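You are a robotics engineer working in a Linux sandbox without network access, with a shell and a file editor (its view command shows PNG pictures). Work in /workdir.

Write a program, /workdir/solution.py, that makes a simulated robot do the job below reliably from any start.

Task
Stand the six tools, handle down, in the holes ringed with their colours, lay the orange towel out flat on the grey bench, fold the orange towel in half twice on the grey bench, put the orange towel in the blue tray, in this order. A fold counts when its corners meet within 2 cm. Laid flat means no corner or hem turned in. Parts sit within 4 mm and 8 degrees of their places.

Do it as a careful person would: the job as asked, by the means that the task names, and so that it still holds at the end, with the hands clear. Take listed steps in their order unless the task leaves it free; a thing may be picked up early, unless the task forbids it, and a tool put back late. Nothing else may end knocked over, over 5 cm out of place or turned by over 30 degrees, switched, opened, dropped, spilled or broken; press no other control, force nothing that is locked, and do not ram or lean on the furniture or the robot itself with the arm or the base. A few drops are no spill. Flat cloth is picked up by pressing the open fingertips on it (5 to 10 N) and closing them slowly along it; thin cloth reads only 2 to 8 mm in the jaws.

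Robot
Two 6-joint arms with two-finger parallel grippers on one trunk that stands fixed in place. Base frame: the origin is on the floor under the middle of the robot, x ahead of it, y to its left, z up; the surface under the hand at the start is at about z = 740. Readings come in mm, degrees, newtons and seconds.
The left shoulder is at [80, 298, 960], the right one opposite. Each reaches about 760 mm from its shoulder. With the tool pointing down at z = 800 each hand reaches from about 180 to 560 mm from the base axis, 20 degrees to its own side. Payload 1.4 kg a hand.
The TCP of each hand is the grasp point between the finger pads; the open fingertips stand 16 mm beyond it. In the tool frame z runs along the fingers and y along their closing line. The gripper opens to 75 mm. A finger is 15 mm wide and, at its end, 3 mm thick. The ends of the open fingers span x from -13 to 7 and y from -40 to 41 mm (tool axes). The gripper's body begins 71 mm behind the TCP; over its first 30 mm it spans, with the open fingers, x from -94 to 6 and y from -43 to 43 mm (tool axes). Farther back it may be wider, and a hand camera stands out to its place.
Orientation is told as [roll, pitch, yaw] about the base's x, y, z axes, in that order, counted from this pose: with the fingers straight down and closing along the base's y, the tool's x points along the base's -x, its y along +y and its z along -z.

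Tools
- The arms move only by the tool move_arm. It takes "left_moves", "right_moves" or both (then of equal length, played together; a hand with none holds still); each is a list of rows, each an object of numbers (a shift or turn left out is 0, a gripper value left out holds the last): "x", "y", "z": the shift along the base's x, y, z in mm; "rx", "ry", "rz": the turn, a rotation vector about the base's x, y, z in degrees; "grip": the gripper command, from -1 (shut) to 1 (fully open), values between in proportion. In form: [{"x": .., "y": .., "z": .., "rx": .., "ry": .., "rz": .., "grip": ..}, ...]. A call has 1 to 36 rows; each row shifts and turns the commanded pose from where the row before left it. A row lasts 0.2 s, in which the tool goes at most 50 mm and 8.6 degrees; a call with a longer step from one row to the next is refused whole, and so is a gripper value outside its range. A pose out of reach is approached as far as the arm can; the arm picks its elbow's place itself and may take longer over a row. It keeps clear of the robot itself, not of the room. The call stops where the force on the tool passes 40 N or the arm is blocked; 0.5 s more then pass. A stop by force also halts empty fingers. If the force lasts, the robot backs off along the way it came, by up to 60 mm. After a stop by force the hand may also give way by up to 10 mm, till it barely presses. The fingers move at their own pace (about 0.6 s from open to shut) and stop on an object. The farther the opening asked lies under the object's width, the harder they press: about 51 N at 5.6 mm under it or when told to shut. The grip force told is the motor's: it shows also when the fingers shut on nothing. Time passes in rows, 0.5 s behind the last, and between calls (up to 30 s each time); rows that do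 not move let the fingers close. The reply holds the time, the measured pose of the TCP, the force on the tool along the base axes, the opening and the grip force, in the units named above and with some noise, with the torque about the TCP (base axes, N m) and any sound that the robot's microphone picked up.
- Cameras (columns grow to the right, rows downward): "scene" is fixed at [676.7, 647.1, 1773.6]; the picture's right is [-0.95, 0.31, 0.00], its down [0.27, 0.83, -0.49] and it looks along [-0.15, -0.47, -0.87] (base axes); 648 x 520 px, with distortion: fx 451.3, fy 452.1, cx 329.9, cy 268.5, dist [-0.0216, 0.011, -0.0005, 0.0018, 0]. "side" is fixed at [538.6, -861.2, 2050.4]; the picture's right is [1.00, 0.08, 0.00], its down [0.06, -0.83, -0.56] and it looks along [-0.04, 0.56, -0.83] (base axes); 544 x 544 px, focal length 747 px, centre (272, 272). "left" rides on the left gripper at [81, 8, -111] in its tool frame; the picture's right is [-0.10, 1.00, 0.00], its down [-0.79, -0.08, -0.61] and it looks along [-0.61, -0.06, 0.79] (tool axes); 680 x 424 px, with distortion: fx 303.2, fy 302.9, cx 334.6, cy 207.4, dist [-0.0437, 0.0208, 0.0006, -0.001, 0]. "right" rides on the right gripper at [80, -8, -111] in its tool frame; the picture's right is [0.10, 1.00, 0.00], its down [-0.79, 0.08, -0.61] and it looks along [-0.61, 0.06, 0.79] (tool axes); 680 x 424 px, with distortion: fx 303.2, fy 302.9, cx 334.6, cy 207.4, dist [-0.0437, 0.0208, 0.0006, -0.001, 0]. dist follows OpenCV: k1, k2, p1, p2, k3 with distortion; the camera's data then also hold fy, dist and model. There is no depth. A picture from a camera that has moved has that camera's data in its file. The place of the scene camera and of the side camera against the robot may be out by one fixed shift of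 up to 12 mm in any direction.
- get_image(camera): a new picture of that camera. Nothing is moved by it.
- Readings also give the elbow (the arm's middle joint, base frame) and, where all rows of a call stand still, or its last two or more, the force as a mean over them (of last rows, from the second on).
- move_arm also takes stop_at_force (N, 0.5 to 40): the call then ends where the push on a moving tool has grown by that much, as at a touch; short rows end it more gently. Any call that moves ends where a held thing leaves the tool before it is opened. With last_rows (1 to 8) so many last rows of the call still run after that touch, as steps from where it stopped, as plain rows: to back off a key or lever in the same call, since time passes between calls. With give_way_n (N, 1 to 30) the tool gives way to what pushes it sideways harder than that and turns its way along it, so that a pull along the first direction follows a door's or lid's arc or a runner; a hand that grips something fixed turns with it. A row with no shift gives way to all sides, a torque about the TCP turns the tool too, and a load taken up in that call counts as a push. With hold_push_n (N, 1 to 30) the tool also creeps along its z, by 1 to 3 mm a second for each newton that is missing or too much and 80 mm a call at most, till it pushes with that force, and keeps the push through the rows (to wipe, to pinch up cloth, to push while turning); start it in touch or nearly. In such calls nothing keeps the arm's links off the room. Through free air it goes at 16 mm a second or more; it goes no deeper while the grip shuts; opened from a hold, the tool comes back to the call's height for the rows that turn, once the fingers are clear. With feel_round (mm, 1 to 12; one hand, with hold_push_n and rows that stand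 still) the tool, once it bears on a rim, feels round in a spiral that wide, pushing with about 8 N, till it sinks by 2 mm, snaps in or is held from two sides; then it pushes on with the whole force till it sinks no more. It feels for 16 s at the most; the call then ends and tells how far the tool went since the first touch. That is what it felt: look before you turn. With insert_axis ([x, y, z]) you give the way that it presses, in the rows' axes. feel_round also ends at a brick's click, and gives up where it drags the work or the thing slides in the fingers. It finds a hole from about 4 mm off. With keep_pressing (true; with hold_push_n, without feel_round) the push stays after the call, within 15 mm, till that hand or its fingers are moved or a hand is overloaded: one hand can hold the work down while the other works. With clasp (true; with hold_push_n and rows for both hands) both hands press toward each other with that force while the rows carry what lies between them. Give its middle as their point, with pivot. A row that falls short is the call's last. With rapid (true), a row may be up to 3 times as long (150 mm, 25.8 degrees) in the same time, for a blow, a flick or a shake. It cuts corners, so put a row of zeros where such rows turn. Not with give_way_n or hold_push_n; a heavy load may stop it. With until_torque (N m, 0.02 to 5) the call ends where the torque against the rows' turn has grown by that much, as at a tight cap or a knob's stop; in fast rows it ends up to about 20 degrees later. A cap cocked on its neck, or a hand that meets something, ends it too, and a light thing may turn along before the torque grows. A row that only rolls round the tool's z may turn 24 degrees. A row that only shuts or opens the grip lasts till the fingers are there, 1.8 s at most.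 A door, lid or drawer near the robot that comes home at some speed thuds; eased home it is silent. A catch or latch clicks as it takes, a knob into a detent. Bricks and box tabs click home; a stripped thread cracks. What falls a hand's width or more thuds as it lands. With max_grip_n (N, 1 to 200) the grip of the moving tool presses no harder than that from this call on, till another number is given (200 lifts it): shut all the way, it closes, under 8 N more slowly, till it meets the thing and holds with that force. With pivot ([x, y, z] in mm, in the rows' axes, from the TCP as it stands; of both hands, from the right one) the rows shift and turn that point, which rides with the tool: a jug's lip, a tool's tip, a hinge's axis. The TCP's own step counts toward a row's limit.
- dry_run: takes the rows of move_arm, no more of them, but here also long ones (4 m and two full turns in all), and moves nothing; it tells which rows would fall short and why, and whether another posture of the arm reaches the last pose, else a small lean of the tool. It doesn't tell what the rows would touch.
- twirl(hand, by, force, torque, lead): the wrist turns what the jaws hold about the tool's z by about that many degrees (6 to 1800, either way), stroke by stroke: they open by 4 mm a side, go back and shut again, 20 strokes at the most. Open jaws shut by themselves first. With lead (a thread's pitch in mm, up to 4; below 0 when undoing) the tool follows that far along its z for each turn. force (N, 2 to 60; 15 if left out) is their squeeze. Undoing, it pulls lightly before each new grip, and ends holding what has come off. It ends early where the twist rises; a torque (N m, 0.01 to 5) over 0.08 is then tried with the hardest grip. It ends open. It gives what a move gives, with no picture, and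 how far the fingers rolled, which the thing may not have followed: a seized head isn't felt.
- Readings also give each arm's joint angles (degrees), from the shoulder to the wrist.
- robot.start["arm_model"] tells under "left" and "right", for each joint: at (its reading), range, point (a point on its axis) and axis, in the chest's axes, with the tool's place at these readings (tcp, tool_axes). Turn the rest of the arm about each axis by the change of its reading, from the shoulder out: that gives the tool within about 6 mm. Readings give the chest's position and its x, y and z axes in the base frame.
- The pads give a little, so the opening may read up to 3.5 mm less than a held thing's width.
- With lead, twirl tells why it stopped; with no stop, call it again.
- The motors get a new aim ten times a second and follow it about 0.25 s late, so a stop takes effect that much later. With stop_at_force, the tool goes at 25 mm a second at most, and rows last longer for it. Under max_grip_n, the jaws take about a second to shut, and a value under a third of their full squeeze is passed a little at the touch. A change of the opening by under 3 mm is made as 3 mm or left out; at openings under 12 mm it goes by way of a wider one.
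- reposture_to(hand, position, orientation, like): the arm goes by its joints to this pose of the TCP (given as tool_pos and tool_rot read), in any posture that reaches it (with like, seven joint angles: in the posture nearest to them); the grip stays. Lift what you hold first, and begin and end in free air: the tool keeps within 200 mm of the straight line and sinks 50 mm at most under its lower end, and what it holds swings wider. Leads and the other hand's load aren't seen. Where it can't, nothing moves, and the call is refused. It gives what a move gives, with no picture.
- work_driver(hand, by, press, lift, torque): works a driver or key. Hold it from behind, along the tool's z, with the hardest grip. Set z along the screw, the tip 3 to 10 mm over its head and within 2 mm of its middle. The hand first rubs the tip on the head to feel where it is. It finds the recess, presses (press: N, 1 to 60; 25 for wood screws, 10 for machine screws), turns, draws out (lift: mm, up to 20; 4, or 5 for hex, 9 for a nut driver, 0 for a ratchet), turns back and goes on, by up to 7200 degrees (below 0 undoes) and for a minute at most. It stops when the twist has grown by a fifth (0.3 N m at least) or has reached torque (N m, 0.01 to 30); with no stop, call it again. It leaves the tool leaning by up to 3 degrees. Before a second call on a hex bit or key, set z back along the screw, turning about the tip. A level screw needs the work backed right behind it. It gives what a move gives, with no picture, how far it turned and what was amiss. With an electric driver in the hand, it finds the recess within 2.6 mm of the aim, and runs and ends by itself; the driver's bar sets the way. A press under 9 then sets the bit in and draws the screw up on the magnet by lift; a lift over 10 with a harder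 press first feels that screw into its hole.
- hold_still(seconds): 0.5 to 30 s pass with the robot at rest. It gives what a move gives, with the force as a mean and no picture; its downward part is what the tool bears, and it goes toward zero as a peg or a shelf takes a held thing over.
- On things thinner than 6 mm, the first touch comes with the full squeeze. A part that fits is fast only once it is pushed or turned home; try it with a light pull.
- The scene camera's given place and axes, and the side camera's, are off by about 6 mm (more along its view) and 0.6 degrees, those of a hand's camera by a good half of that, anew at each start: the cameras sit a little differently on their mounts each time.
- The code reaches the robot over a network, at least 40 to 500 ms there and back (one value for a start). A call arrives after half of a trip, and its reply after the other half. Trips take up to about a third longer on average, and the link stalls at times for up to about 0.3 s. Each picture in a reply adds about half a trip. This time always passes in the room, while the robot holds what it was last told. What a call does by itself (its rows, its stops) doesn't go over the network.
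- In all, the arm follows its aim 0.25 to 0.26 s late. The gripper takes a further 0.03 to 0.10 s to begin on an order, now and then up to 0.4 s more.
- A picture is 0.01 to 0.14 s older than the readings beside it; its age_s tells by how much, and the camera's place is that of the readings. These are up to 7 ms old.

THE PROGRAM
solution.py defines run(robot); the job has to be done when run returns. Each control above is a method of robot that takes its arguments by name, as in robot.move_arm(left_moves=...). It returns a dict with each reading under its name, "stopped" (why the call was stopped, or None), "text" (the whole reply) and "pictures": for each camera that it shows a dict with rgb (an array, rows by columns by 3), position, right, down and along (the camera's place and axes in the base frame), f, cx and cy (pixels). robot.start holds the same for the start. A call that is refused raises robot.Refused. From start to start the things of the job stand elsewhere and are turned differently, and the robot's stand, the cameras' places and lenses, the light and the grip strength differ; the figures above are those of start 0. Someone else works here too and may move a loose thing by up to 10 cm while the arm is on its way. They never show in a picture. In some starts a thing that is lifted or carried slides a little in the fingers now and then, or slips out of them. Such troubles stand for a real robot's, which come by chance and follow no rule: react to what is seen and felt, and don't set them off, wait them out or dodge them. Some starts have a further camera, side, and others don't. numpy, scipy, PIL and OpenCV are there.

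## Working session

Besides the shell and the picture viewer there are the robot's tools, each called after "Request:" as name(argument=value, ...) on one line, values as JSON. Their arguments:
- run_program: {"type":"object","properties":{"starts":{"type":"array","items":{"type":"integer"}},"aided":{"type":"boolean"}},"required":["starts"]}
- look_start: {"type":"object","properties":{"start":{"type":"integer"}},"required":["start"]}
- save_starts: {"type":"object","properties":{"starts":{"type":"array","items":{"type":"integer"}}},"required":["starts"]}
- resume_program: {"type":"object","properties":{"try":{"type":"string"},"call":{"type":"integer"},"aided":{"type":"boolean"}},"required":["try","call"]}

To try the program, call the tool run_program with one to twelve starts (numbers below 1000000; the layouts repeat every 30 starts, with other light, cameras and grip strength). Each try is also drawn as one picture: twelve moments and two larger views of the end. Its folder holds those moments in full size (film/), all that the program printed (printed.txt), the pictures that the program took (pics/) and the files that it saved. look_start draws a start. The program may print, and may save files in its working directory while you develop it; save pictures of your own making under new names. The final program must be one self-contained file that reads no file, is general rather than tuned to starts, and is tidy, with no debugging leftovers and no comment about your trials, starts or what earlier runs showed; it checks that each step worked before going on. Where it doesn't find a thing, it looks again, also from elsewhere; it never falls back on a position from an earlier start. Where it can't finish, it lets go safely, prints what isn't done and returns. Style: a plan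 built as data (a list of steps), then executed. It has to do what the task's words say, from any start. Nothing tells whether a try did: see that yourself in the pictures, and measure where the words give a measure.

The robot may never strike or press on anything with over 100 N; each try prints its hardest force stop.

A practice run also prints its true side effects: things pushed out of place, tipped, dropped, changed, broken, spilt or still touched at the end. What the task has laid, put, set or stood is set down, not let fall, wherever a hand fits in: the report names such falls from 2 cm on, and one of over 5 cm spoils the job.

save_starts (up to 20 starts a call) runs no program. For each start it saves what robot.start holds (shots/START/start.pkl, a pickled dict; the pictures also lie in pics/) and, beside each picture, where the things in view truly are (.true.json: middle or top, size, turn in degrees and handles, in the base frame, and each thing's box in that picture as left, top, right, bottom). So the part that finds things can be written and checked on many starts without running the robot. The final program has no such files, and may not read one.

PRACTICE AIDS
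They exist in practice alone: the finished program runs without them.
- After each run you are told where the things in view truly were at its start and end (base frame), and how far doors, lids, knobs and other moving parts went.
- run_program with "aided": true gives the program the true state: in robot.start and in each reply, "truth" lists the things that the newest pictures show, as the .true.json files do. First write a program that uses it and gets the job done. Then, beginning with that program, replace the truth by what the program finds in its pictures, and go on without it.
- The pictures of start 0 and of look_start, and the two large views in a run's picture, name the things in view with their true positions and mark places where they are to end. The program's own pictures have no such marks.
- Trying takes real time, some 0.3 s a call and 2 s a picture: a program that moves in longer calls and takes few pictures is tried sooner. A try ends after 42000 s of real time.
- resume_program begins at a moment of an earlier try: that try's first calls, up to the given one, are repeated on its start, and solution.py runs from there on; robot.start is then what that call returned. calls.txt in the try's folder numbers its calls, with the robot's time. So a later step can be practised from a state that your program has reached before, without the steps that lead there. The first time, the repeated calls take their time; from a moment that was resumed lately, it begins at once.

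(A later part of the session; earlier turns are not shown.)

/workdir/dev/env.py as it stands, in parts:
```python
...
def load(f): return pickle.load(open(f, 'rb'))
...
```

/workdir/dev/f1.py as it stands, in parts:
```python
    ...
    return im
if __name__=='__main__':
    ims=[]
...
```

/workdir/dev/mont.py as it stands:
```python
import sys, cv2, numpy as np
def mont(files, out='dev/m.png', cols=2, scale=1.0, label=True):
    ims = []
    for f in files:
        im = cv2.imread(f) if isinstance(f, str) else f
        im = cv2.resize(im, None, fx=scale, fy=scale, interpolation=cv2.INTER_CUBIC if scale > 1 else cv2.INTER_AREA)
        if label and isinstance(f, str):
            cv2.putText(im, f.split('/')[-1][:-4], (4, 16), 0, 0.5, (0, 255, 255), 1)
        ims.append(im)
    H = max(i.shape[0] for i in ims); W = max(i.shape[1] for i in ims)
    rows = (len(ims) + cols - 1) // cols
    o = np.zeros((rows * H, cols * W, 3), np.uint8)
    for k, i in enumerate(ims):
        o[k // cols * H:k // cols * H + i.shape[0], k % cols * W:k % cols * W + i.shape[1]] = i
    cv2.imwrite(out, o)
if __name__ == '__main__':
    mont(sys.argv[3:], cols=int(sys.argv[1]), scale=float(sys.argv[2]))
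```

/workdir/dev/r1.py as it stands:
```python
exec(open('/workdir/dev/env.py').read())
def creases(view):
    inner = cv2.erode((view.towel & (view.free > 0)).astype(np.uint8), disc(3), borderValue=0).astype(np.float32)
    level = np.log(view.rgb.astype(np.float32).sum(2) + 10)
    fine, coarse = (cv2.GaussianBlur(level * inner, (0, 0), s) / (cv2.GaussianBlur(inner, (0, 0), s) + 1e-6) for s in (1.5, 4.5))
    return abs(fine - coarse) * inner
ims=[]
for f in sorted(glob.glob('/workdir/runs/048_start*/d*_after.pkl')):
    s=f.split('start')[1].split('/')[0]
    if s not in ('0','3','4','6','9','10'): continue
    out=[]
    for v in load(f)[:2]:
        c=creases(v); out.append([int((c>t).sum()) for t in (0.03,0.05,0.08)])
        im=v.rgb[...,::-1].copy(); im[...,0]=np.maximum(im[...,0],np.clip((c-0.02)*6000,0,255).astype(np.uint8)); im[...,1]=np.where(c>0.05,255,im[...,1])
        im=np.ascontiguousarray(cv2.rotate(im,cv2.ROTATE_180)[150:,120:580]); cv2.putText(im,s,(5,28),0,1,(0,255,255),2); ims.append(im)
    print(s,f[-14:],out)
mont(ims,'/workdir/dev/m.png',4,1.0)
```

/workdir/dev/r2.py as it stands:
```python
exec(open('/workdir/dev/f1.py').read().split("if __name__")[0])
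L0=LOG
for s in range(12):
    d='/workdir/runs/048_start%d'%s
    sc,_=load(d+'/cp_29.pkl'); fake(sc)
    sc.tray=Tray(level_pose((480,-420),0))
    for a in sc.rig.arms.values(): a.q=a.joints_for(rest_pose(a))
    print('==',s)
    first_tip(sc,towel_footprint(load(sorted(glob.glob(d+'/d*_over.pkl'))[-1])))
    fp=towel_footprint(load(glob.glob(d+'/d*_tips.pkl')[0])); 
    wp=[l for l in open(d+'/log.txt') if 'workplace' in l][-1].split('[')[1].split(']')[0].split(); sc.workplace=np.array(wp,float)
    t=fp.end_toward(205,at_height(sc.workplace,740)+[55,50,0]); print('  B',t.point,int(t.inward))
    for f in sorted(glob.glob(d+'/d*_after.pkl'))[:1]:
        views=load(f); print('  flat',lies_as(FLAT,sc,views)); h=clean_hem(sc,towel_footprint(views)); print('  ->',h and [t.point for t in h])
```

View /workdir/dev/m.png

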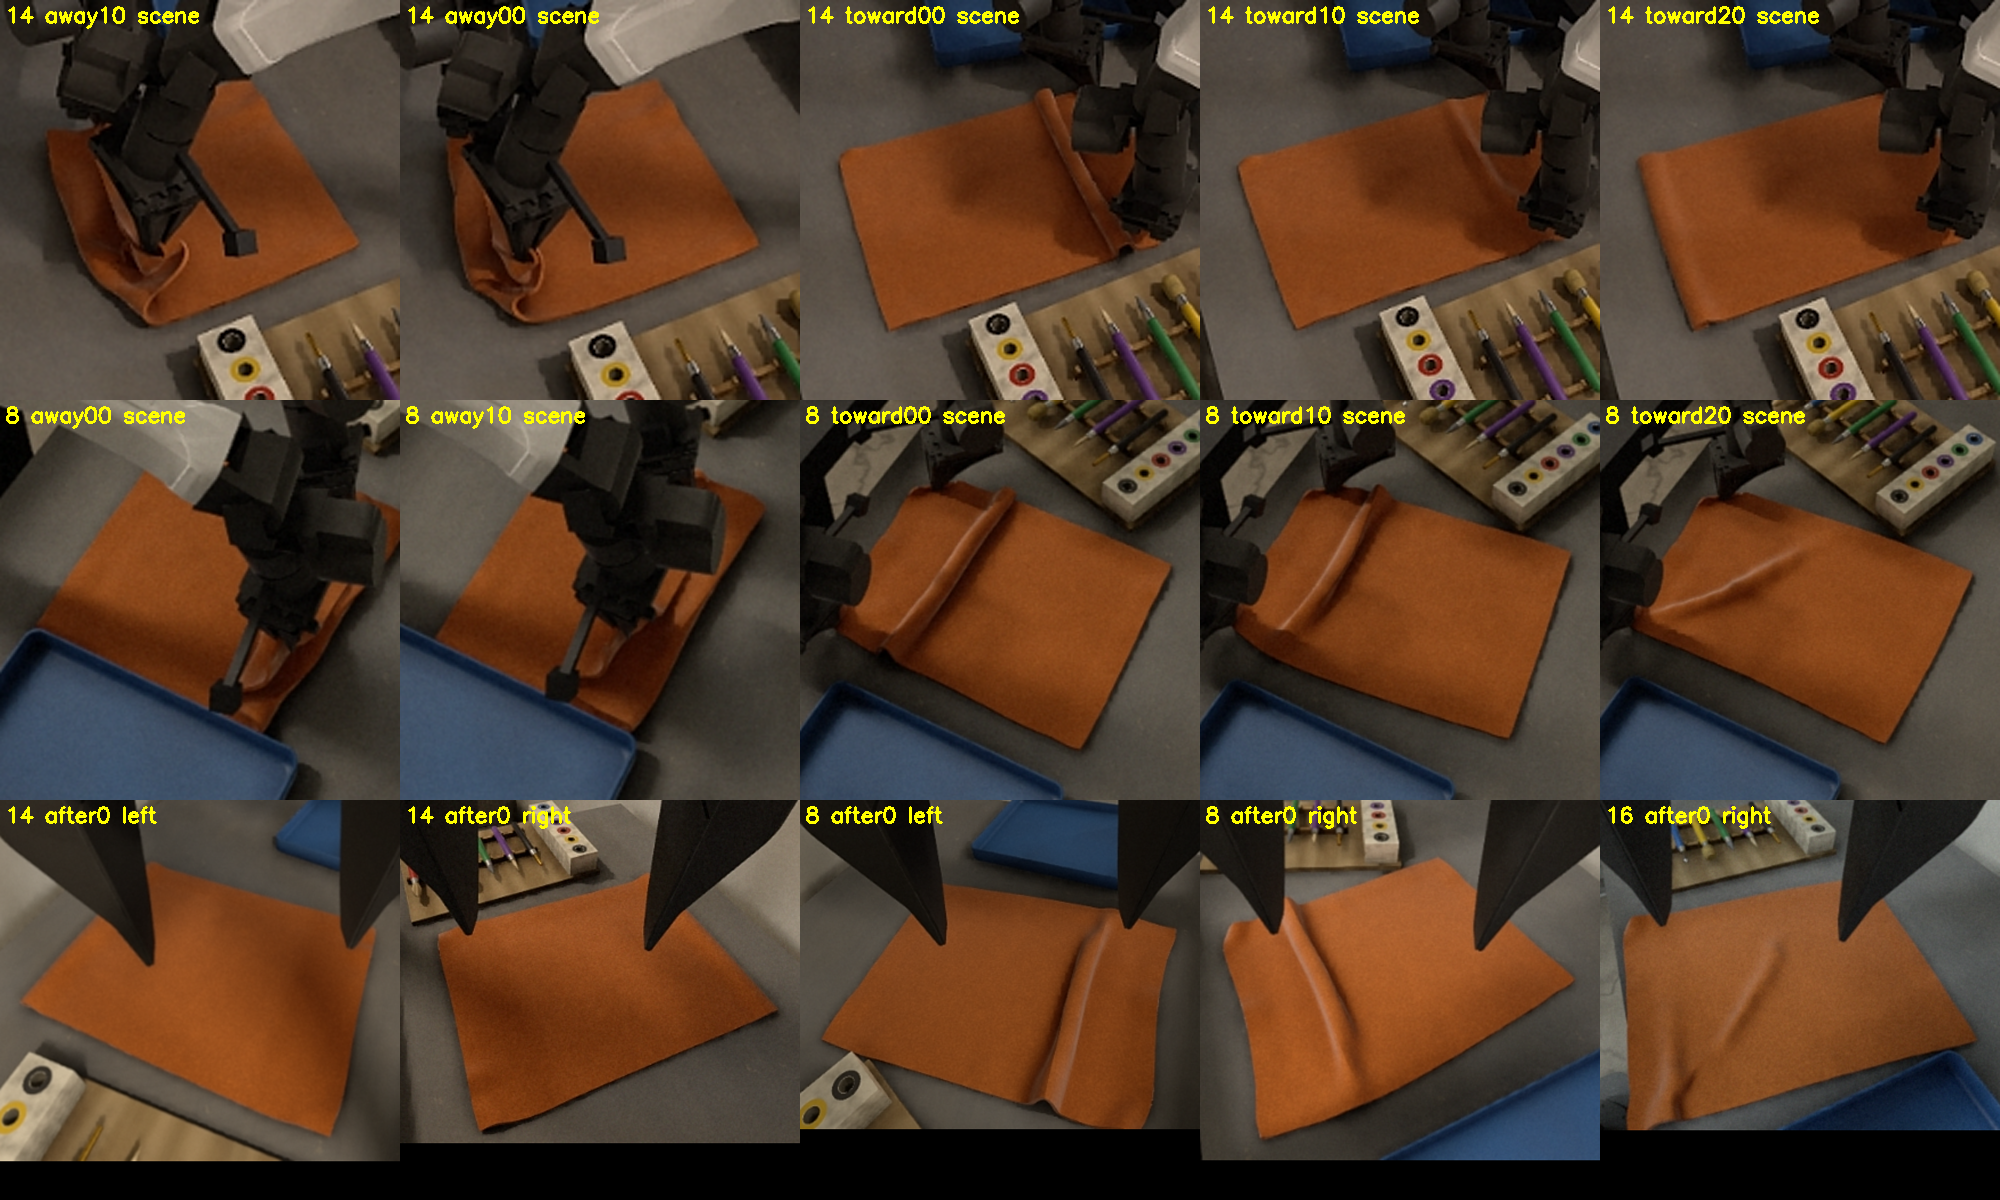

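```bash
cd /workdir; cat dev/src/72_tray.py; cat dev/env.py; python3 - <<'E'
import json,glob
for s in range(20):
    f=sorted(glob.glob(f'/workdir/shots/{s}/**/*.true.json',recursive=True))
    T={}
    for g in f:
        d=json.load(open(g))
        for o in (d if isinstance(d,list) else d.get('things',d)):
            T.setdefault(o['name'],{}).update(o)
    if s==0: print({k:{a:b for a,b in v.items() if a not in('box','name')} for k,v in T.items() if 'tool' not in k and 'hole' not in k})
    print(s,[(k[:9],[int(x) for x in v.get('centre',v.get('top',[]))[:2]],v.get('yaw'),v.get('size') if 'bench' in k else '') for k,v in T.items() if any(w in k for w in('bench','tray','towel'))])
E
```

```text
# ---------------------------------------------------------------- making room between the board and the tray

WALL_OPENING = 40.0


def find_tray(scene, views):
    """Finds the tray in the views or, failing that, from several places of the right hand."""
    for xy in ((450, -320), (330, -300), (560, -330), (450, -150), (450, -480), None):
        if fit_tray(scene, views):
            return
        views = [look(scene, 'right')] if xy and look_at(scene.rig, scene.rig.right, at_height(xy, BENCH), 430) else []
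    raise Failure('the tray is not in view')


def wall_grip(scene, goal, towel):
    """The hand's pose, in the tray's frame, that takes a wall clear of the towel and can take it to the goal."""
    tray, arm, options = scene.tray, scene.rig.right, []
    for normal, (out, half) in zip((0, 90, 180, 270), (TRAY_HALF, TRAY_HALF[::-1]) * 2):
        for s in np.arange(-120, 121, 20):
            point = (out - TRAY_WALL / 2) * along(normal) + s * along(normal + 90)
            near_towel = (length(towel.cells - tray.to_base(point)[:2]) < 45).any()
            options += [(0.15 * abs(s) + 0.6 * abs(lean) + 15 * (normal % 180 == 0) + 100 * near_towel, tips_at(point + 13 * UP, hand_axes(normal + yaw, lean)))
                        for yaw in (-90, 90) for lean in (0, 10, 20, 30, -10) if abs(s) < half - 25]
    for _, grip in sorted(options, key=lambda option: option[0]):
        poses = [raised(chain(frame, grip), lift) for frame in (tray.pose, goal) for lift in (0, 70)]
        if all(arm.slack(pose) > SLACK_WANTED for pose in poses) and all(scene.room(arm, pose, WALL_OPENING, but=tray) > 12 for pose in poses):
            return grip
    raise Failure('the hand cannot get at the tray')


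def shift_tray(scene, goal, towel):
    """Slides the tray by its wall to the goal."""
    rig, arm, before = scene.rig, scene.rig.right, scene.tray.pose
    grip = wall_grip(scene, goal, towel)
    travel(scene, {arm: raised(scene.tray.placed(grip), 70)}, {arm: WALL_OPENING}, rest=4)
    view = look(scene, 'right')
    DUMP('wall', [view])
    if not fit_tray(scene, [view]) or length(scene.tray.pose[0] - before[0]) > 20:
        raise Failure('the tray has moved')
    tray = scene.tray
    rig.move({arm: [raised(tray.placed(grip), 30)]}, speed=90, rest=2)
    rig.settle({arm: raised(tray.placed(grip), 30)}, 2.5, tries=2)
    rig.move({arm: [tray.placed(grip)]}, speed=50, rest=2)
    rig.grip([arm], [26, 13, 0], rest=2)
    LOG('  wall', arm.width, grip[0], goal[0], arm.force)
    if 0.8 < arm.width < 9:
        held = chain(undo(arm.pose), tray.pose)
        rig.move({arm: [raised(chain(goal, undo(held)), 2)]}, speed=60, rest=3)
        moved = chain(arm.pose, held)
        scene.tray = Tray(level_pose(moved[0], heading(moved[1][:, 0])))
        scene.tray_moved += np.append(moved[0][:2] - tray.pose[0][:2], wrap(scene.tray.yaw - tray.yaw))
    let_go(scene, {arm: [2 * UP, 70 * UP]}, 30)


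def plan_workplace(scene):
    """Chooses where the towel is to lie; returns where the tray has to go for that, or None."""
    board, tray = scene.board.to_base(board_outline()), scene.tray
    left, right = min(board[:, 1].min(), scene.stand.to_base(box_corners((STAND_X - 27, -110, 0), (STAND_X + 27, 110, 0)))[:, 1].min()), tray.corners[:, 1].max()
    half = TOWEL_WIDTH / 2
    y = min(left - half - 28, max(right + half + 45, 0))
    scene.workplace = np.array([np.clip(min(board[:, 0].min(), tray.corners[:, 0].min()) + 8, 245, 262), y])
    LOG('workplace', scene.workplace, left, right)
    if right > y - half - 30:
        return level_pose((tray.pose[0][0], min(y - half - 45 - TRAY_HALF[1], tray.pose[0][1])), 0)
    return None


def make_room(scene):
    """Sees to it that the towel has room to lie flat; returns fresh views of the bench."""
    rig = scene.rig
    for _ in range(4):
        views = overview(scene, [rig.left, rig.right])
        DUMP('over', views)
        find_tray(scene, views[1:3])
        goal = plan_workplace(scene)
        if goal is None:
            return views
        try:
            shift_tray(scene, goal, towel_footprint(views))
        except Failure as failure:
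            LOG('TROUBLE', failure)
    raise Failure('the tray leaves no room for the towel')


def return_tray(scene):
    """Puts the tray back if it had to make much room."""
    rig = scene.rig
    for _ in range(4):
        if length(scene.tray_moved[:2]) < 20 and abs(scene.tray_moved[2]) < 10:
            return
        views = overview(scene, [rig.right])
        find_tray(scene, views[:2])
        try:
            shift_tray(scene, level_pose(scene.tray.pose[0][:2] - scene.tray_moved[:2], scene.tray.yaw - scene.tray_moved[2]), towel_footprint(views, BENCH + 15))
        except Failure as failure:
            LOG('TROUBLE', failure)
    raise Failure('the tray is not back in its place')
import glob, sys
sys.path.insert(0, '/workdir/dev')
for _f in sorted(glob.glob('/workdir/dev/src/[0-9]*.py')) + ['/workdir/dev/devlib.py']:
    exec(compile(open(_f).read(), _f, 'exec'))
ALIAS()
from mont import mont
def LOG(*a): print(*[round(float(x), 2) if isinstance(x, (float, np.floating)) else x for x in a])
def SAVE(name, image): pass
def DUMP(name, thing): pass
def load(f): return pickle.load(open(f, 'rb'))
import json
def picture_of(f):
    p = json.load(open(f[:-4] + '.json')); p['rgb'] = cv2.imread(f)[..., ::-1].copy(); return p
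class Replay:
    "gives the pictures of a run in their order"
    def __init__(self, run):
        self.start = load('/workdir/shots/%s/start.pkl' % run.split('start')[1])
        self.files = [f for f in sorted(glob.glob('/workdir/runs/%s/pics/*.png' % run)) if not os.path.basename(f).startswith('000')]
    def get_image(self, camera):
        f = self.files.pop(0); assert camera in os.path.basename(f), (f, camera)
        return {'pictures': {camera: picture_of(f)}}
def survey_views(run, n=14):
    r = Replay(run); rig = Rig(r); views = []
    while len(views) < n:
        name = os.path.basename(r.files[0])[:-4].split('_')[-1]
        if name == 'right' and len(views) > 4 and views[-1].name == 'left': break
        views.append(rig.look(name))
    return rig, views
class Fake:
    "a robot that goes exactly where it is told"
    Refused = Exception
    def __init__(self, scene): self.scene = scene
def fake(scene):
    rig = scene.rig
    def play(aims, grips=None, rest=0, **k):
        for a in aims:
            a.aim = aims[a][-1]; a.q = a.aim.copy()
            if grips and a in grips: a.width = max(grips[a][-1], 4)
        return True
    rig.play = play
    for a in rig.arms.values(): a.aims = lambda track: track
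{'red mop brush': {'centre': [337.0, 241.0, 770.0], 'size': [16.0, 16.0, 156.0], 'yaw': 6.0, 'tilt': 90, 'foot_top_z': [761.0, 780.0]}, 'blue ball stylus': {'centre': [379.0, 248.0, 770.0], 'size': [13.0, 13.0, 152.0], 'yaw': 6.0, 'tilt': 90, 'foot_top_z': [762.0, 778.0]}, 'yellow sponge stick': {'centre': [422.0, 252.0, 770.0], 'size': [22.0, 22.0, 154.0], 'yaw': 6.0, 'tilt': 90, 'foot_top_z': [757.0, 784.0]}, 'green rubber shaper': {'centre': [465.0, 260.0, 770.0], 'size': [13.0, 13.0, 147.0], 'yaw': 6.0, 'tilt': 90, 'foot_top_z': [762.0, 778.0]}, 'purple liner brush': {'centre': [508.0, 261.0, 770.0], 'size': [13.0, 13.0, 154.0], 'yaw': 6.0, 'tilt': 90, 'foot_top_z': [762.0, 778.0]}, 'orange towel': {'centre': [507.0, 21.0, 763.0], 'corners': [[497.0, 146.0, 757.0], [415.0, 34.0, 758.0], [472.0, -79.0, 755.0], [633.0, -57.0, 745.0]], 'top_z': 806.0, 'own_corners': [[436.0, 70.0, 743.0], [503.0, -39.0, 745.0], [629.0, -75.0, 748.0], [480.0, 72.0, 772.0]], 'lies_open': 0.28}, 'grey bench': {'top': [530.0, 15.0, 740.0], 'size': [970.0, 650.0], 'yaw': -90.0}, 'blue tray': {'top': [510.0, -268.0, 744.0], 'size': [240.0, 300.0, 30.0], 'yaw': -87.0, 'centre': [510.0, -268.0, 755.0], 'tilt': 0, 'foot_top_z': [740.0, 770.0]}}
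0 [('orange to', [507, 21], None, ''), ('grey benc', [530, 15], -90.0, [970.0, 650.0]), ('blue tray', [510, -268], -87.0, '')]
1 [('orange to', [509, -27], None, ''), ('grey benc', [530, -35], -90.0, [970.0, 650.0]), ('blue tray', [501, -352], -89.0, '')]
2 [('orange to', [509, -77], None, ''), ('grey benc', [530, -85], -90.0, [970.0, 650.0]), ('blue tray', [507, -406], -92.0, '')]
3 [('orange to', [459, -77], None, ''), ('grey benc', [480, -85], -90.0, [970.0, 650.0]), ('blue tray', [564, -375], -92.0, '')]
4 [('orange to', [509, 23], None, ''), ('grey benc', [530, 15], -90.0, [970.0, 650.0]), ('blue tray', [431, -328], -86.0, '')]
5 [('orange to', [457, 22], None, ''), ('grey benc', [480, 15], -90.0, [970.0, 650.0]), ('blue tray', [373, -318], -95.0, '')]
6 [('orange to', [459, 23], None, ''), ('grey benc', [480, 15], -90.0, [970.0, 650.0]), ('blue tray', [511, -317], -91.0, '')]
7 [('orange to', [459, -27], None, ''), ('grey benc', [480, -35], -90.0, [970.0, 650.0]), ('blue tray', [352, -332], -99.0, '')]
8 [('orange to', [508, -28], None, ''), ('grey benc', [530, -35], -90.0, [970.0, 650.0]), ('blue tray', [479, -308], -94.0, '')]
9 [('orange to', [509, -27], None, ''), ('grey benc', [530, -35], -90.0, [970.0, 650.0]), ('blue tray', [441, -336], -79.0, '')]
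10 [('orange to', [459, 23], None, ''), ('grey benc', [480, 15], -90.0, [970.0, 650.0]), ('blue tray', [413, -296], -73.0, '')]
11 [('orange to', [506, 22], None, ''), ('blue tray', [579, -314], -85.0, '')]
12 [('orange to', [457, 21], None, ''), ('grey benc', [480, 15], -90.0, [970.0, 650.0]), ('blue tray', [420, -250], -85.0, '')]
13 [('orange to', [459, 23], None, ''), ('grey benc', [480, 15], -90.0, [970.0, 650.0]), ('blue tray', [449, -284], -95.0, '')]
14 [('orange to', [409, -77], None, ''), ('grey benc', [430, -85], -90.0, [970.0, 650.0]), ('blue tray', [301, -385], -100.0, '')]
15 [('orange to', [509, -27], None, ''), ('grey benc', [530, -35], -90.0, [970.0, 650.0]), ('blue tray', [591, -343], -87.0, '')]
16 [('orange to', [558, 22], None, ''), ('grey benc', [580, 15], -90.0, [970.0, 650.0]), ('blue tray', [421, -303], -88.0, '')]
17 [('orange to', [459, -77], None, ''), ('grey benc', [480, -85], -90.0, [970.0, 650.0]), ('blue tray', [383, -399], -102.0, '')]
18 [('orange to', [509, -27], None, ''), ('grey benc', [530, -35], -90.0, [970.0, 650.0]), ('blue tray', [564, -353], -82.0, '')]
19 [('orange to', [509, -27], None, ''), ('grey benc', [530, -35], -90.0, [970.0, 650.0]), ('blue tray', [410, -327], -75.0, '')]
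```

```bash
cd /workdir; sed -n 1,140p dev/src/50_survey.py
```

```text
# ---------------------------------------------------------------- what stands on the bench

PLATFORM = (0, 0, 828), (168, 435, 35)  # middle and half size of the slab that the arms stand on
TRAY_HALF, TRAY_WALL, TRAY_TOP, TRAY_FLOOR = np.array([150.0, 120.0]), 6.0, 30.0, 4.0


def box_gap(points, centre, half):
    outside = abs(points - centre) - half
    return length(np.maximum(outside, 0)) + np.minimum(outside.max(-1), 0)


def tool_gap(points, handle):
    end, axis = handle
    s = np.clip((points - end) @ axis, 0, TOOL_LENGTH)
    return length(points - end - np.outer(s, axis)) - np.where(s > HANDLE_LENGTH + 15, HEAD_RADIUS, HANDLE_RADIUS)


def level_pose(xy, yaw):
    return at_height(xy, BENCH), rz(yaw)


class Fixture:
    """A rigid thing with a frame of its own, which pictures of its edges keep up to date."""
    middle = np.zeros(3)

    def __init__(self, pose):
        self.pose = pose

    @property
    def yaw(self):
        return heading(self.pose[1][:, 0])

    def to_base(self, points):
        return self.pose[0] + np.asarray(points, float) @ self.pose[1].T

    def to_local(self, points):
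        return (np.asarray(points, float) - self.pose[0]) @ self.pose[1]

    def placed(self, pose):
        return chain(self.pose, pose)

    def anchor(self, view, guesses=()):
        """The thing's frame as the view shows it, or None; it is sought where it was and at the guessed frames."""
        trials = [(self.pose, 3.0, 0.5, (6, 4, 3, 2)), (self.pose, 4.0, 0.5, (16, 10, 6, 4, 3, 2))]
        trials += [(guess, 12.0, 1.5, (12, 8, 5, 3, 2)) for guess in guesses]
        best = (None, None, 0, 0.0)
        for frame, shift, twist, reaches in trials:
            fit = fit_camera(view, chain(undo(frame), view.pose), np.repeat([shift, twist], 3), self.edges, reaches)
            best = max(best, fit, key=lambda f: f[2])
            if best[3] > 0.85:
                break
        pose, _, agree, share = best
        frame = chain(view.pose, undo(pose)) if agree >= 22 and share > 0.5 else None
        LOG('   anchor', type(self).__name__, view.name, agree, share, frame and frame[0] + frame[1] @ self.middle - self.to_base(self.middle))
        if frame and agree >= 50:
            R = rz(heading(frame[1][:, 0]))
            self.pose = frame[0] + (frame[1] - R) @ self.middle, R
        return frame


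class Board(Fixture):
    """The board: which tool belongs in which notch, and where the tools lie that do not stand yet."""

    def __init__(self, pose, notches):
        super().__init__(pose)
        self.notches = notches
        self.lying = {colour: self.in_notch(colour) for colour in COLOURS}

    def in_notch(self, colour):
        return np.array([NOTCH_X[self.notches[colour]], HANDLE_END_Y, NOTCH_Z]), np.array([0.0, -1.0, 0.0])

    def edges(self, eye):
        return board_edges(eye, self.lying)

    def gap(self, points, but=None):
        points = self.to_local(points)
        return np.min([box_gap(points, (0, 0, 0), (*BOARD_HALF, BOARD_TOP))] + [box_gap(points, (-40, y, 0), (130, 4, RAIL_TOP)) for y in RAIL_Y]
                      + [tool_gap(points, handle) for colour, handle in self.lying.items() if colour != but], axis=0)


class Stand(Fixture):
    """The stand, in the frame that the board has while the stand is at its place on it."""
    middle = np.array([STAND_X, 0.0, STAND_TOP])

    def __init__(self, pose, rings):
        super().__init__(pose)
        self.rings, self.filled = rings, set()

    def hole(self, colour):
        return hole_place(self.rings[colour])

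    def in_hole(self, colour):
        return self.hole(colour) - HOLE_DEPTH * UP, UP

    def edges(self, eye):
        return stand_edges(eye, self.rings)

    def gap(self, points):
        points = self.to_local(points)
        return np.min([box_gap(points, (STAND_X, 0, 0), (*STAND_HALF, STAND_TOP))] + [tool_gap(points, self.in_hole(c)) for c in self.filled], axis=0)


class Tray(Fixture):
    """The tray, in a frame on the bench under its middle, x along its length."""

    @property
    def corners(self):
        return rectangle(self.pose[0], self.yaw, TRAY_HALF)

    def gap(self, points):
        points = self.to_local(points)
        wall = abs(box_gap(points[:, :2], 0, TRAY_HALF - TRAY_WALL / 2)) - TRAY_WALL / 2
        return np.maximum(wall, points[:, 2] - TRAY_TOP)


class Scene:
    """The robot and all that is known about the bench."""

    def __init__(self, robot):
        self.rig = Rig(robot)
        self.board = self.stand = self.tray = None
        self.workplace = np.array([260.0, 0.0])  # the middle of the flat towel's near hem
        self.tray_moved = np.zeros(3)  # the shift and turn that the robot has given the tray
        self.towel = None  # its corners, while it lies flat or folded
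        self.holds = {}  # for each hand with cloth, its axes while the cloth runs from it along the base's x

    def gap(self, points, but=None):
        """How far each point is from the rigid things on the bench."""
        return np.min([self.board.gap(points, but)] + [thing.gap(points) for thing in (self.stand, self.tray) if thing and thing is not but], axis=0)

    def clearance(self, points, but=None):
        """The least distance of these points from the bench and the rigid things on it."""
        return min(points[:, 2].min() - BENCH, self.gap(points, but).min())

    def room(self, arm, pose, opening, other=None, but=None):
        """The least distance of an arm from the things, the robot and the other arm; the fingertips may touch the bench."""
        centres, radii = body_of(arm.side, pose, opening)
        gaps = np.minimum(self.gap(centres, but), box_gap(centres, *PLATFORM))
```

```bash
cd /workdir/dev; wc -l k1.py k2.py f1.py f2.py r1.py r2.py g1.py; cat k1.py; head -c 1500 k2.py; cat g1.py; sed -n 140,150p src/50_survey.py
```

```text
   24 k1.py
   24 k2.py
   28 f1.py
   17 f2.py
   17 r1.py
   14 r2.py
   51 g1.py
  175 total
exec(open('/workdir/dev/f1.py').read().split("if __name__")[0])
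import itertools
def lean_axes(yaw, lean, roll):  # roll: fingers toward -y
    return turn(-roll*np.array([1,0,0.]))@hand_axes(yaw,lean)
for s,y0 in ((8,-88),(5,-58),(4,5)):
    sc,d=scene_of(s); L,R=sc.rig.left,sc.rig.right
    sc.tray=Tray(level_pose((480,y0-315),0))
    for x0 in (255,275,295):
      for gap in (165,):
        out=[]
        for name,y,z,rolls,op in (('pinch',y0+135,0,(0,),54),('apex',y0+50,120,(-10,0,10),8),('end',y0-60,22,(10,20,30),8),('end2',y0-115,22,(10,20,30),8),('free',y0-105,40,(10,20,30),50)):
            best=(-99,)
            for yr,yl in itertools.product((-15,0,15),repeat=2):
              if name=='pinch' or (yr,yl)==ys:
                for lr,ll,ro in itertools.product((-8,0,6,12,20),(-28,-21,-14,-7,0,8),rolls):
                    pr=tips_at(P(x0+18,y,740+z),lean_axes(yr,lr,0 if name=='pinch' else 10)); pl=tips_at(P(x0+18+gap,y,740+z),lean_axes(yl,ll,ro))
                    sl=min(R.slack(pr),L.slack(pl))
                    if sl<4: continue
                    room=min(sc.room(R,pr,op,pl),sc.room(L,pl,op,pr))
                    sco=min(room,14)-0.15*(abs(yr)+abs(yl))-0.05*(abs(lr)+abs(ll)+ro)
                    if sco>best[0]: best=(sco,yr,yl,lr,ll,ro,int(room),int(sl))
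            if name=='pinch': ys=best[1:3]
            out.append((name,best[1:]))
        print(s,y0,x0,gap,out)
exec(open('/workdir/dev/f1.py').read().split("if __name__")[0])
import itertools
def lean_axes(yaw, lean, roll):  # roll: fingers toward -y
    return turn(-roll*np.array([1,0,0.]))@hand_axes(yaw,lean)
for s,y0 in ((8,-88),(5,-58),(4,5)):
    sc,d=scene_of(s); L,R=sc.rig.left,sc.rig.right
    sc.tray=Tray(level_pose((480,y0-315),0))
    for x0 in (265,):
      for gap in (256,):
        for name,y,z,rolls,op in (('hang',y0+140,392,(-40,-20,0,20),8),('mid',y0+40,355,(-40,-20,0,20,40),8),('mid2',y0-30,260,(-20,0,20,40,55),8),('apex',y0-100,170,(-20,0,20,40,55),8),('over',y0,100,(-30,-15,0,15),8),('end',y0+80,22,(-25,-15),8),('free',y0+125,45,(-25,-15),50)):
            opts={}
            for arm,x in ((L,x0+20),(R,x0+20+gap)):
                o=[]
                for yaw,lean,ro in itertools.product((-15,0,15),(-14,-7,0,7,14,22,30,40,52,64,76),rolls):
                    p=tips_at(P(x,y,740+z),lean_axes(yaw,lean,ro))
                    if arm.slack(p)>5 and sc.room(arm,p,op)>8: o.append((0.15*abs(yaw)+0.05*(abs(lean)+abs(ro)),(yaw,lean,ro),body_of(arm.side,p,op)))
                opts[arm]=sorted(o,key=lambda a:a[0])[:60]
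            best=(-99,)
            for (cl,nl,(a,ra)),(cr,nr,(b,rb)) in itertools.product(opts[L],opts[R]):
                if 20-cl-cr<best[0]: continue
                room=(cdist(a,b)-ra[:,None]-rb).min()-6
                sco=min(room,20)-cl-cr
                if sco>best[0]: best=(sco,nl,nr,int(room))
            print(s,y0,name,best[1:],len(opts[L]),l# offline dry run with a drawn world
exec(open('/workdir/dev/f1.py').read().split("if __name__")[0])
CHECKPOINT=lambda *a:None
def dry(s,verbose):
    global LOG
    sc,d=scene_of(s); fake(sc); rig=sc.rig; tr=d['blue tray']; W=dict(tray=Tray(level_pose(tr.get('centre',tr.get('top')),tr['yaw']+90)))
    for a in rig.arms.values(): a.q=a.joints_for(rest_pose(a)); a.aim=a.q.copy()
    A=np.array(d['orange towel']['own_corners'][2][:2]); c=np.array(d['orange towel']['centre'][:2])
    W['towel']=np.array([A,A+130*along(85)[:2],c+[0,110],c+[-90,20],c+[-50,-70],A+130*along(172)[:2]]);W['h']=6
    pics=rig.robot.start['pictures']
    def look_(n):
        v=View(n,dict(pics[n]),rig.fixed[n] if n in rig.fixed else rig.arms[n].camera()); im=np.full_like(v.rgb,100)
        g=v.on_level(np.stack(np.meshgrid(np.arange(im.shape[1]),np.arange(im.shape[0])),-1)+.5,BENCH); g1=v.on_level(np.stack(np.meshgrid(np.arange(im.shape[1]),np.arange(im.shape[0])),-1)+.5,BENCH+30)
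        plan=Plan((0,-700),(1000,600),1.0)
        for poly,h,col in ((W['tray'].corners,30,(30,70,130)),(W['towel'],W['h'],(170,85,35))):
            m=plan.fill(poly)
            for k in (0,.5,1): im[plan.read(m,g+(g1-g)*k*h/30)>.5]=col
        v.rgb=im
        if n in rig.arms: rig.arms[n].hide_gripper(v)
        return v
    rig.look=look_
    G=globals(); saved={}
    def hook(name,after=None,before=None):
        f=saved[name]=G[name]
        def g(*a,**k):
            before and before(); r=f(*a,**k); after and after(); return r
        G[name]=g
    o=lambda *p:sc.workplace+np.array(p,float)
    def tr_(): h=o(25,-170);u=along(40)[:2];v=along(130)[:2];e=h+350*u; W['towel']=np.array([e,e-70*u+70*v,h+60*u+50*v,h+60*u-50*v,e-70*u-70*v])
    def st(t,h=6): return lambda:W.update(towel=t(),h=h)
    hook('trail',before=tr_); hook('shift_tray',after=lambda:W.update(tray=Tray(sc.tray.pose)))
    hook('trade_corner',before=st(lambda:np.array([o(20,170),o(20,-170),o(240,-105),o(180,-25),o(240,57)])))
    hook('lay_away',after=st(lambda:rectangle(o(203,-12),2,(162,145))))
    hook('lay_toward',after=st(lambda:rectangle(o(203,3),2,(204,148))))
    hook('fold_once',after=st(lambda:rectangle(o(160,-37),-2,(150,97)),12))
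    hook('fold_again',after=st(lambda:rectangle(o(135,-37),-2,(75,97)),22))
    hook('put_in_tray',after=st(lambda:rectangle(sc.tray.pose[0],0,(75,97)),22))
    n=[0]
    def pin():
        if W['h']==12: W['towel']=rectangle(o(150,-37),-2,(60,97))
    hook('pinch',after=pin)
    lines=[]; LOG=lambda *a:lines.append(' '.join(str(round(float(x),2) if isinstance(x,(float,np.floating)) else x) for x in a))
    t=time.time(); VAR.update(until=-1,diag=[0,1,2],away=[0,1],toward=[0,1,2])
    try: left=execute(sc,[Step('', lambda s: 0, None, 1)] + build_plan(sc)[6:])
    finally:
        G.update(saved)
        if verbose: print('\n'.join(l[:330] for l in lines))
    import re
    worst=[(int(m[2]),int(m[3]),k) for k,l in enumerate(lines) if 'carry' in l for m in re.findall(r'(-?\d+)/(-?\d+)/(-?\d+)/(-?\d+)',l)]
    print(s,'left',[x.name for x in left][:1],[l[:80] for l in lines if 'TROUBLE' in l],'slack',min(worst),'room',min(w[1:] for w in worst),'travel',min((float(l.split()[-1]),k) for k,l in enumerate(lines) if 'travel' in l),round(time.time()-t))
for s in sys.argv[2:]: dry(int(s),int(sys.argv[1]))
        gaps = np.minimum(self.gap(centres, but), box_gap(centres, *PLATFORM))
        behind_tips = (centres - pose[0]) @ pose[1][:, 2] < -20
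        room = min((gaps - radii).min(), centres[behind_tips, 2].min() - BENCH)
        if other is not None:
            others, sizes = body_of(-arm.side, other, 45)
            room = min(room, (cdist(centres, others) - radii[:, None] - sizes).min() - 6)
        return room


# ---------------------------------------------------------------- finding the board and calibrating on it
```

```bash
cd /workdir/dev; cat > chain.py <<'E'
import numpy as np
# 2D chain; paths: (M, rows+1, 2) hand positions at 0.2 s rows
def simulate(paths, L, c, mu, drag, swing, phase, omega, tail=0.9, N=15, dt=0.0016, film=None):
    M=len(paths); f=np.float32
    seg=(L/N).astype(f); s=np.arange(N+1)[:,None]/N
    shape=(s**1.25)*swing
    x=(paths[:,0,0]+shape*np.cos(phase)).astype(f); z=(paths[:,0,1]-s*L).astype(f); z=np.maximum(z,3)
    vx=(shape*6.1*np.sin(phase)).astype(f); vz=np.zeros_like(vx)
    h=paths[:,0].T.astype(f).copy(); hv=np.zeros_like(h)
    kb=np.minimum(9810*c**3/seg**4,0.08/dt**2).astype(f); kd=f(12.0)
    T=(paths.shape[1]-1)*0.2
    w=np.ones((N+1,1),f); w[0]=0; w[-1]=1.3
    touch=np.full(M,np.nan); tilt=np.full(M,np.nan); far=np.zeros(M)
    for k in range(int((T+tail)/dt)):
        t=min(k*dt/0.2,paths.shape[1]-1-1e-6); i=int(t); aim=(paths[:,i]+(t-i)*(paths[:,i+1]-paths[:,i])).T
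        hv+=dt*(omega**2*(aim-h)-1.6*omega*hv); h+=dt*hv
        for p,v,g in ((x,vx,0),(z,vz,-9810)):
            b=kb*(p[:-2]-2*p[1:-1]+p[2:])+kd*(v[:-2]-2*v[1:-1]+v[2:])
            a=-drag*v+g; a[:-2]-=b; a[1:-1]+=2*b; a[2:]-=b
            v+=dt*a
        ox,oz=x,z; x=x+dt*vx; z=z+dt*vz; x[0],z[0]=h
        for it in range(2):
            for o in (0,1):
                A,B=slice(o,N,2),slice(o+1,N+1,2)
                dx,dz=x[B]-x[A],z[B]-z[A]; e=(1-seg/np.sqrt(dx*dx+dz*dz))/(w[A]+w[B]); dx*=e; dz*=e
                x[A]+=w[A]*dx; z[A]+=w[A]*dz; x[B]-=w[B]*dx; z[B]-=w[B]*dz
        pen=np.maximum(3-z,0); z+=pen; lim=mu*pen; x-=np.clip(x-ox,-lim,lim)
        vx=(x-ox)/dt; vz=(z-oz)/dt
        if k%5==0:
            new=np.isnan(touch)&(z[-3:].min(0)<3.5)
            touch[new]=x[-1][new]; tilt[new]=np.degrees(np.arctan2(x[-1]-x[-3],z[-3]-z[-1]))[new]; far=np.maximum(far,x.max(0))
        if film is not None and k%62==0: film.append((x.copy(),z.copy()))
    return x,z,touch,tilt,far
def sample(n,r):
    return dict(L=r.uniform(365,395,n),c=r.uniform(14,26,n),mu=r.uniform(.5,1.1,n),drag=r.uniform(.1,.8,n).astype(np.float32),swing=r.uniform(0,30,n),phase=r.uniform(0,6.28,n),omega=r.uniform(8,14,n).astype(np.float32))
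def rows(way,speed):
    way=np.array(way,float); d=np.append(0,np.cumsum(np.linalg.norm(np.diff(way,axis=0),axis=1))); n=int(np.ceil(d[-1]/speed/.2)); u=np.linspace(0,d[-1],n+1)
    return np.stack([np.interp(u,d,way[:,k]) for k in (0,1)],1)
def pad(ps):
    n=max(len(p) for p in ps); return np.array([np.vstack([p]+[p[-1:]]*(n-len(p))) for p in ps])
def trial(ps,n=60,seed=0,sign=1,**over):
    P=sample(n,np.random.default_rng(seed)); P.update({k:P[k]*0+v if np.isscalar(v) else P[k]*v[0]+v[1] for k,v in over.items()}); K=len(ps)
    x,z,touch,tilt,far=simulate(np.repeat(pad(ps),n,0),**{k:np.tile(v,K) for k,v in P.items()})
    tuck=(sign*np.diff(x[-4:],axis=0)<5).any(0); slack=np.tile(P['L'],K)-sign*(x[-1]-x[0])
    return [a.reshape(K,n) for a in (tuck,slack,touch,tilt,far,x[-1])]
def report(names,ps,**k):
    for name,(tuck,slack,touch,tilt,far,end) in zip(names,zip(*trial(ps,**k))):
        q=lambda a:np.nanpercentile(a,[5,50,95]).round().astype(int).tolist()
        print(name,'tuck %.2f'%tuck.mean(),'slack',q(slack),'touch',q(touch),'tilt',q(tilt),'far',q(far),'end',q(end))
if __name__=='__main__':
    import time; t=time.time()
    T={0:[(450,410),(380,396)],1:[(275,415),(395,415)],2:[(340,415),(425,415)]}
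    report(T,[np.vstack([rows(w+[(83,50)],240),[(83,50)]*3,rows([(83,50),(33,10)],80)]) for w in T.values()])
    print(time.time()-t)
E
python3 chain.py
```

```text
0 tuck 0.00 slack [5, 18, 49] touch [385, 420, 451] tilt [6, 14, 20] far [450, 459, 474] end [352, 398, 418]
1 tuck 0.07 slack [-1, 13, 52] touch [429, 458, 480] tilt [12, 18, 22] far [444, 466, 482] end [356, 394, 423]
2 tuck 0.20 slack [-1, 0, 52] touch [418, 477, 506] tilt [-2, 26, 35] far [456, 489, 510] end [371, 408, 423]
0.6011898517608643
```

```bash
cd /workdir/dev; cat > chain2.py <<'E'
from chain import *
import sys
XMAX=float(sys.argv[1]); VMAX=float(sys.argv[2]); K=int(sys.argv[3])
def build(v):
    p=v.reshape(-1,2).copy(); p[:,0]=np.clip(p[:,0],60,XMAX); p[:,1]=np.clip(p[:,1],30,470); p[0,1]=420
    p=np.vstack([p,[(83,50)]])
    return np.vstack([p,p[-1:],rows([(83,50),(33,10)],80)]),p
r=np.random.default_rng(1)
m=np.vstack([np.linspace((XMAX-180,420),(XMAX,420),4),np.linspace((XMAX,420),(83,50),K-2)[1:-1]]).ravel(); C=np.diag(np.full(len(m),22.**2))
for g in range(34):
    V=r.multivariate_normal(m,C,44); V[0]=m
    B=[build(v) for v in V]
    tuck,slack,touch,tilt,far,end=trial([b[0] for b in B],n=36,seed=g,L=(1.5,-190),swing=(1.2,0))
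    touch=np.nan_to_num(touch); tilt=np.nan_to_num(tilt)
    cost=(3*tuck+np.clip(slack-3,0,30)/15+np.clip(465-touch,0,80)/80+np.clip(32-tilt,0,50)/30+np.clip(far-525,0,100)/60).mean(1)
    for i,(b,v) in enumerate(zip(B,V)):
        d=np.diff(np.vstack([b[1][:1],b[1]]),axis=0); cost[i]+=np.clip(np.linalg.norm(d,axis=1)-VMAX*.2,0,None).sum()/40+(np.diff(d,axis=0)**2).sum()/1e5+abs(v-b[1][:-1].ravel()).sum()/300
    o=cost.argsort()[:11]; wt=np.log(11.5)-np.log(np.arange(1,12)); wt/=wt.sum(); D=V[o]-m
    C=0.78*C+0.22*(D.T*wt)@D+np.eye(len(m))*.5; m=m+wt@D
print(cost[0].round(2),build(m)[1].round().astype(int).tolist())
report(['wide'],[build(m)[0]],n=400,seed=99,L=(1.5,-190),swing=(1.2,0))
E
(python3 chain2.py 400 400 10 > /tmp/a.txt & python3 chain2.py 400 550 9 > /tmp/b.txt; wait); cat /tmp/a.txt /tmp/b.txt;  (python3 chain2.py 430 330 11 > /tmp/a.txt & python3 chain2.py 370 500 9 > /tmp/b.txt; wait); cat /tmp/a.txt /tmp/b.txt
```

```text
0.17 [[263, 420], [294, 431], [367, 438], [397, 428], [355, 383], [331, 314], [289, 256], [232, 207], [173, 165], [125, 114], [83, 50]]
wide tuck 0.00 slack [-1, 0, 0] touch [462, 489, 516] tilt [27, 36, 44] far [482, 504, 527] end [394, 415, 435]
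0.16 [[244, 420], [280, 432], [356, 440], [390, 429], [353, 386], [309, 305], [260, 222], [203, 153], [141, 97], [83, 50]]
wide tuck 0.00 slack [-1, 0, 0] touch [465, 490, 516] tilt [27, 36, 44] far [482, 504, 527] end [394, 415, 435]
0.2 [[283, 420], [320, 437], [382, 437], [406, 417], [359, 383], [340, 322], [300, 273], [250, 235], [198, 200], [160, 150], [124, 100], [83, 50]]
wide tuck 0.01 slack [-1, 0, 2] touch [455, 484, 512] tilt [22, 33, 41] far [481, 500, 523] end [392, 415, 435]
0.17 [[172, 420], [219, 432], [311, 440], [359, 430], [339, 382], [305, 300], [253, 230], [190, 174], [131, 114], [83, 50]]
wide tuck 0.01 slack [-1, 0, 0] touch [465, 489, 516] tilt [28, 37, 45] far [477, 500, 525] end [393, 415, 435]
```

```bash
cd /workdir; TINT=1 python3 dev/pick.py 050 after any 4 0.7 14 3; grep -E "carry" runs/050_start14/log.txt | sed -n 17,26p | cut -c1-260; grep -E "wall|workplace|   tray" runs/050_start12/log.txt | cut -c1-150 | head -30
```

```text
 191.8 #86    carry {'l': '-69/35/72/15 -69/24/41/9 -69/24/17/22 -70/40/21/48 -70/40/21/56 -69/40/17/82', 'r': '70/7/24/22 70/7/16/13 70/24/20/20 70/40/22/46 70/32/7/53 70/40/13/79'}
 200.7 #87    carry {'l': '-70/35/13/72 -70/32/8/51 -70/24/10/29 -70/24/21/20 -70/24/12/20', 'r': '69/36/11/70 70/32/8/49 70/24/13/28 70/15/9/21 70/24/32/19'}
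 203.5 #88    carry {'l': '-70/27/41/10 -69/24/37/8', 'r': '70/10/11/14 70/15/33/9'}
 208.1 #91    carry {'l': '-70/40/57/12', 'r': '70/14/14/11'}
 230.7 #103    carry {'l': '43/0/48/76'}
 248.1 #111    carry {'r': '-50/0/48/73'}
 249.3 #112    carry {'l': '51/0/33/46 60/0/16/39 63/15/20/67 66/31/26/87 70/48/13/98 70/71/28/109', 'r': '-55/0/33/46 -60/0/16/39 -63/15/19/67 -66/32/25/87 -70/48/18/98 -70/72/31/109'}
 257.0 #113    carry {'l': '69/59/17/98 70/56/27/106 66/32/9/87 62/15/13/71 58/0/9/49 54/0/31/54 50/0/43/60', 'r': '-69/59/20/98 -70/55/30/106 -66/32/15/87 -62/15/12/71 -58/0/9/49 -54/0/31/54 -50/0/46/60'}
 261.1 #114    carry {'l': '45/0/42/30', 'r': '-45/0/38/30'}
 263.1 #116    carry {'l': '52/0/39/51 60/0/16/39 65/15/16/70 70/32/17/98 70/40/16/101', 'r': '-52/0/39/51 -60/0/16/39 -65/15/14/70 -70/32/15/98 -70/40/16/101'}
  63.8 #34    tray rs [ 427.6 -238.6] 6.27 [ 48. 272. 224. 296.] 0.98
  63.8 #34 workplace [245.  -28.6] 149.39 -102.68
  69.5 #36    tray r [ 426.9 -239. ] 6.67 [  0.  80. 176. 248.] 0.99
  76.4 #40   wall 2.7 [  0. 117.  29.] [ 427.6 -343.6  740. ] [ 0.3 -0.2  2.6]
  87.0 #48    tray rs [ 425.8 -339.3] -1.17 [128. 272. 224. 312.] 0.92
  87.0 #48 workplace [245.  -28.6] 149.39 -217.33
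 233.8 #111    tray rs [ 428.9 -335.5] -0.02 [144. 280. 192.  64.] 0.95
 233.8 #111 workplace [245.  -28.6] 149.39 -213.89
 242.1 #121    tray rs [ 429.  -335.5] 0.25 [136. 280. 200.  72.] 0.96
 242.1 #121 workplace [245.  -28.6] 149.39 -214.72
 430.6 #204    tray rs [ 431.6 -345.1] -0.56 [8. 0. 0. 8.] 0.16
 430.6 #204    tray rs [515.  26.] 0.0 [0. 0. 0. 0.] 0.0
 430.6 #204    tray rs [515.  26.] 90.0 [0. 0. 0. 0.] 0.0
 435.9 #207    tray r [ 419.6 -294.3] -11.19 [  8. 192.   0.  32.] 0.77
 435.9 #207    tray r [ 343.3 -279.2] -11.11 [  0. 192. 224.  64.] 1.0
 435.9 #207 workplace [245.  -28.6] 149.39 -132.53
 440.0 #209    tray r [ 340.  -276.4] -10.95 [  0. 248. 112.   0.] 0.97
 447.1 #213   wall 2.5 [  -0. -117.   29.] [ 343.3 -343.6  740. ] [ 0.1 -0.1  3. ]
 457.5 #221    tray rs [ 344.7 -338.5] -1.76 [  0. 240. 216. 224.] 0.96
 457.5 #221 workplace [245.  -28.6] 149.39 -215.83
```

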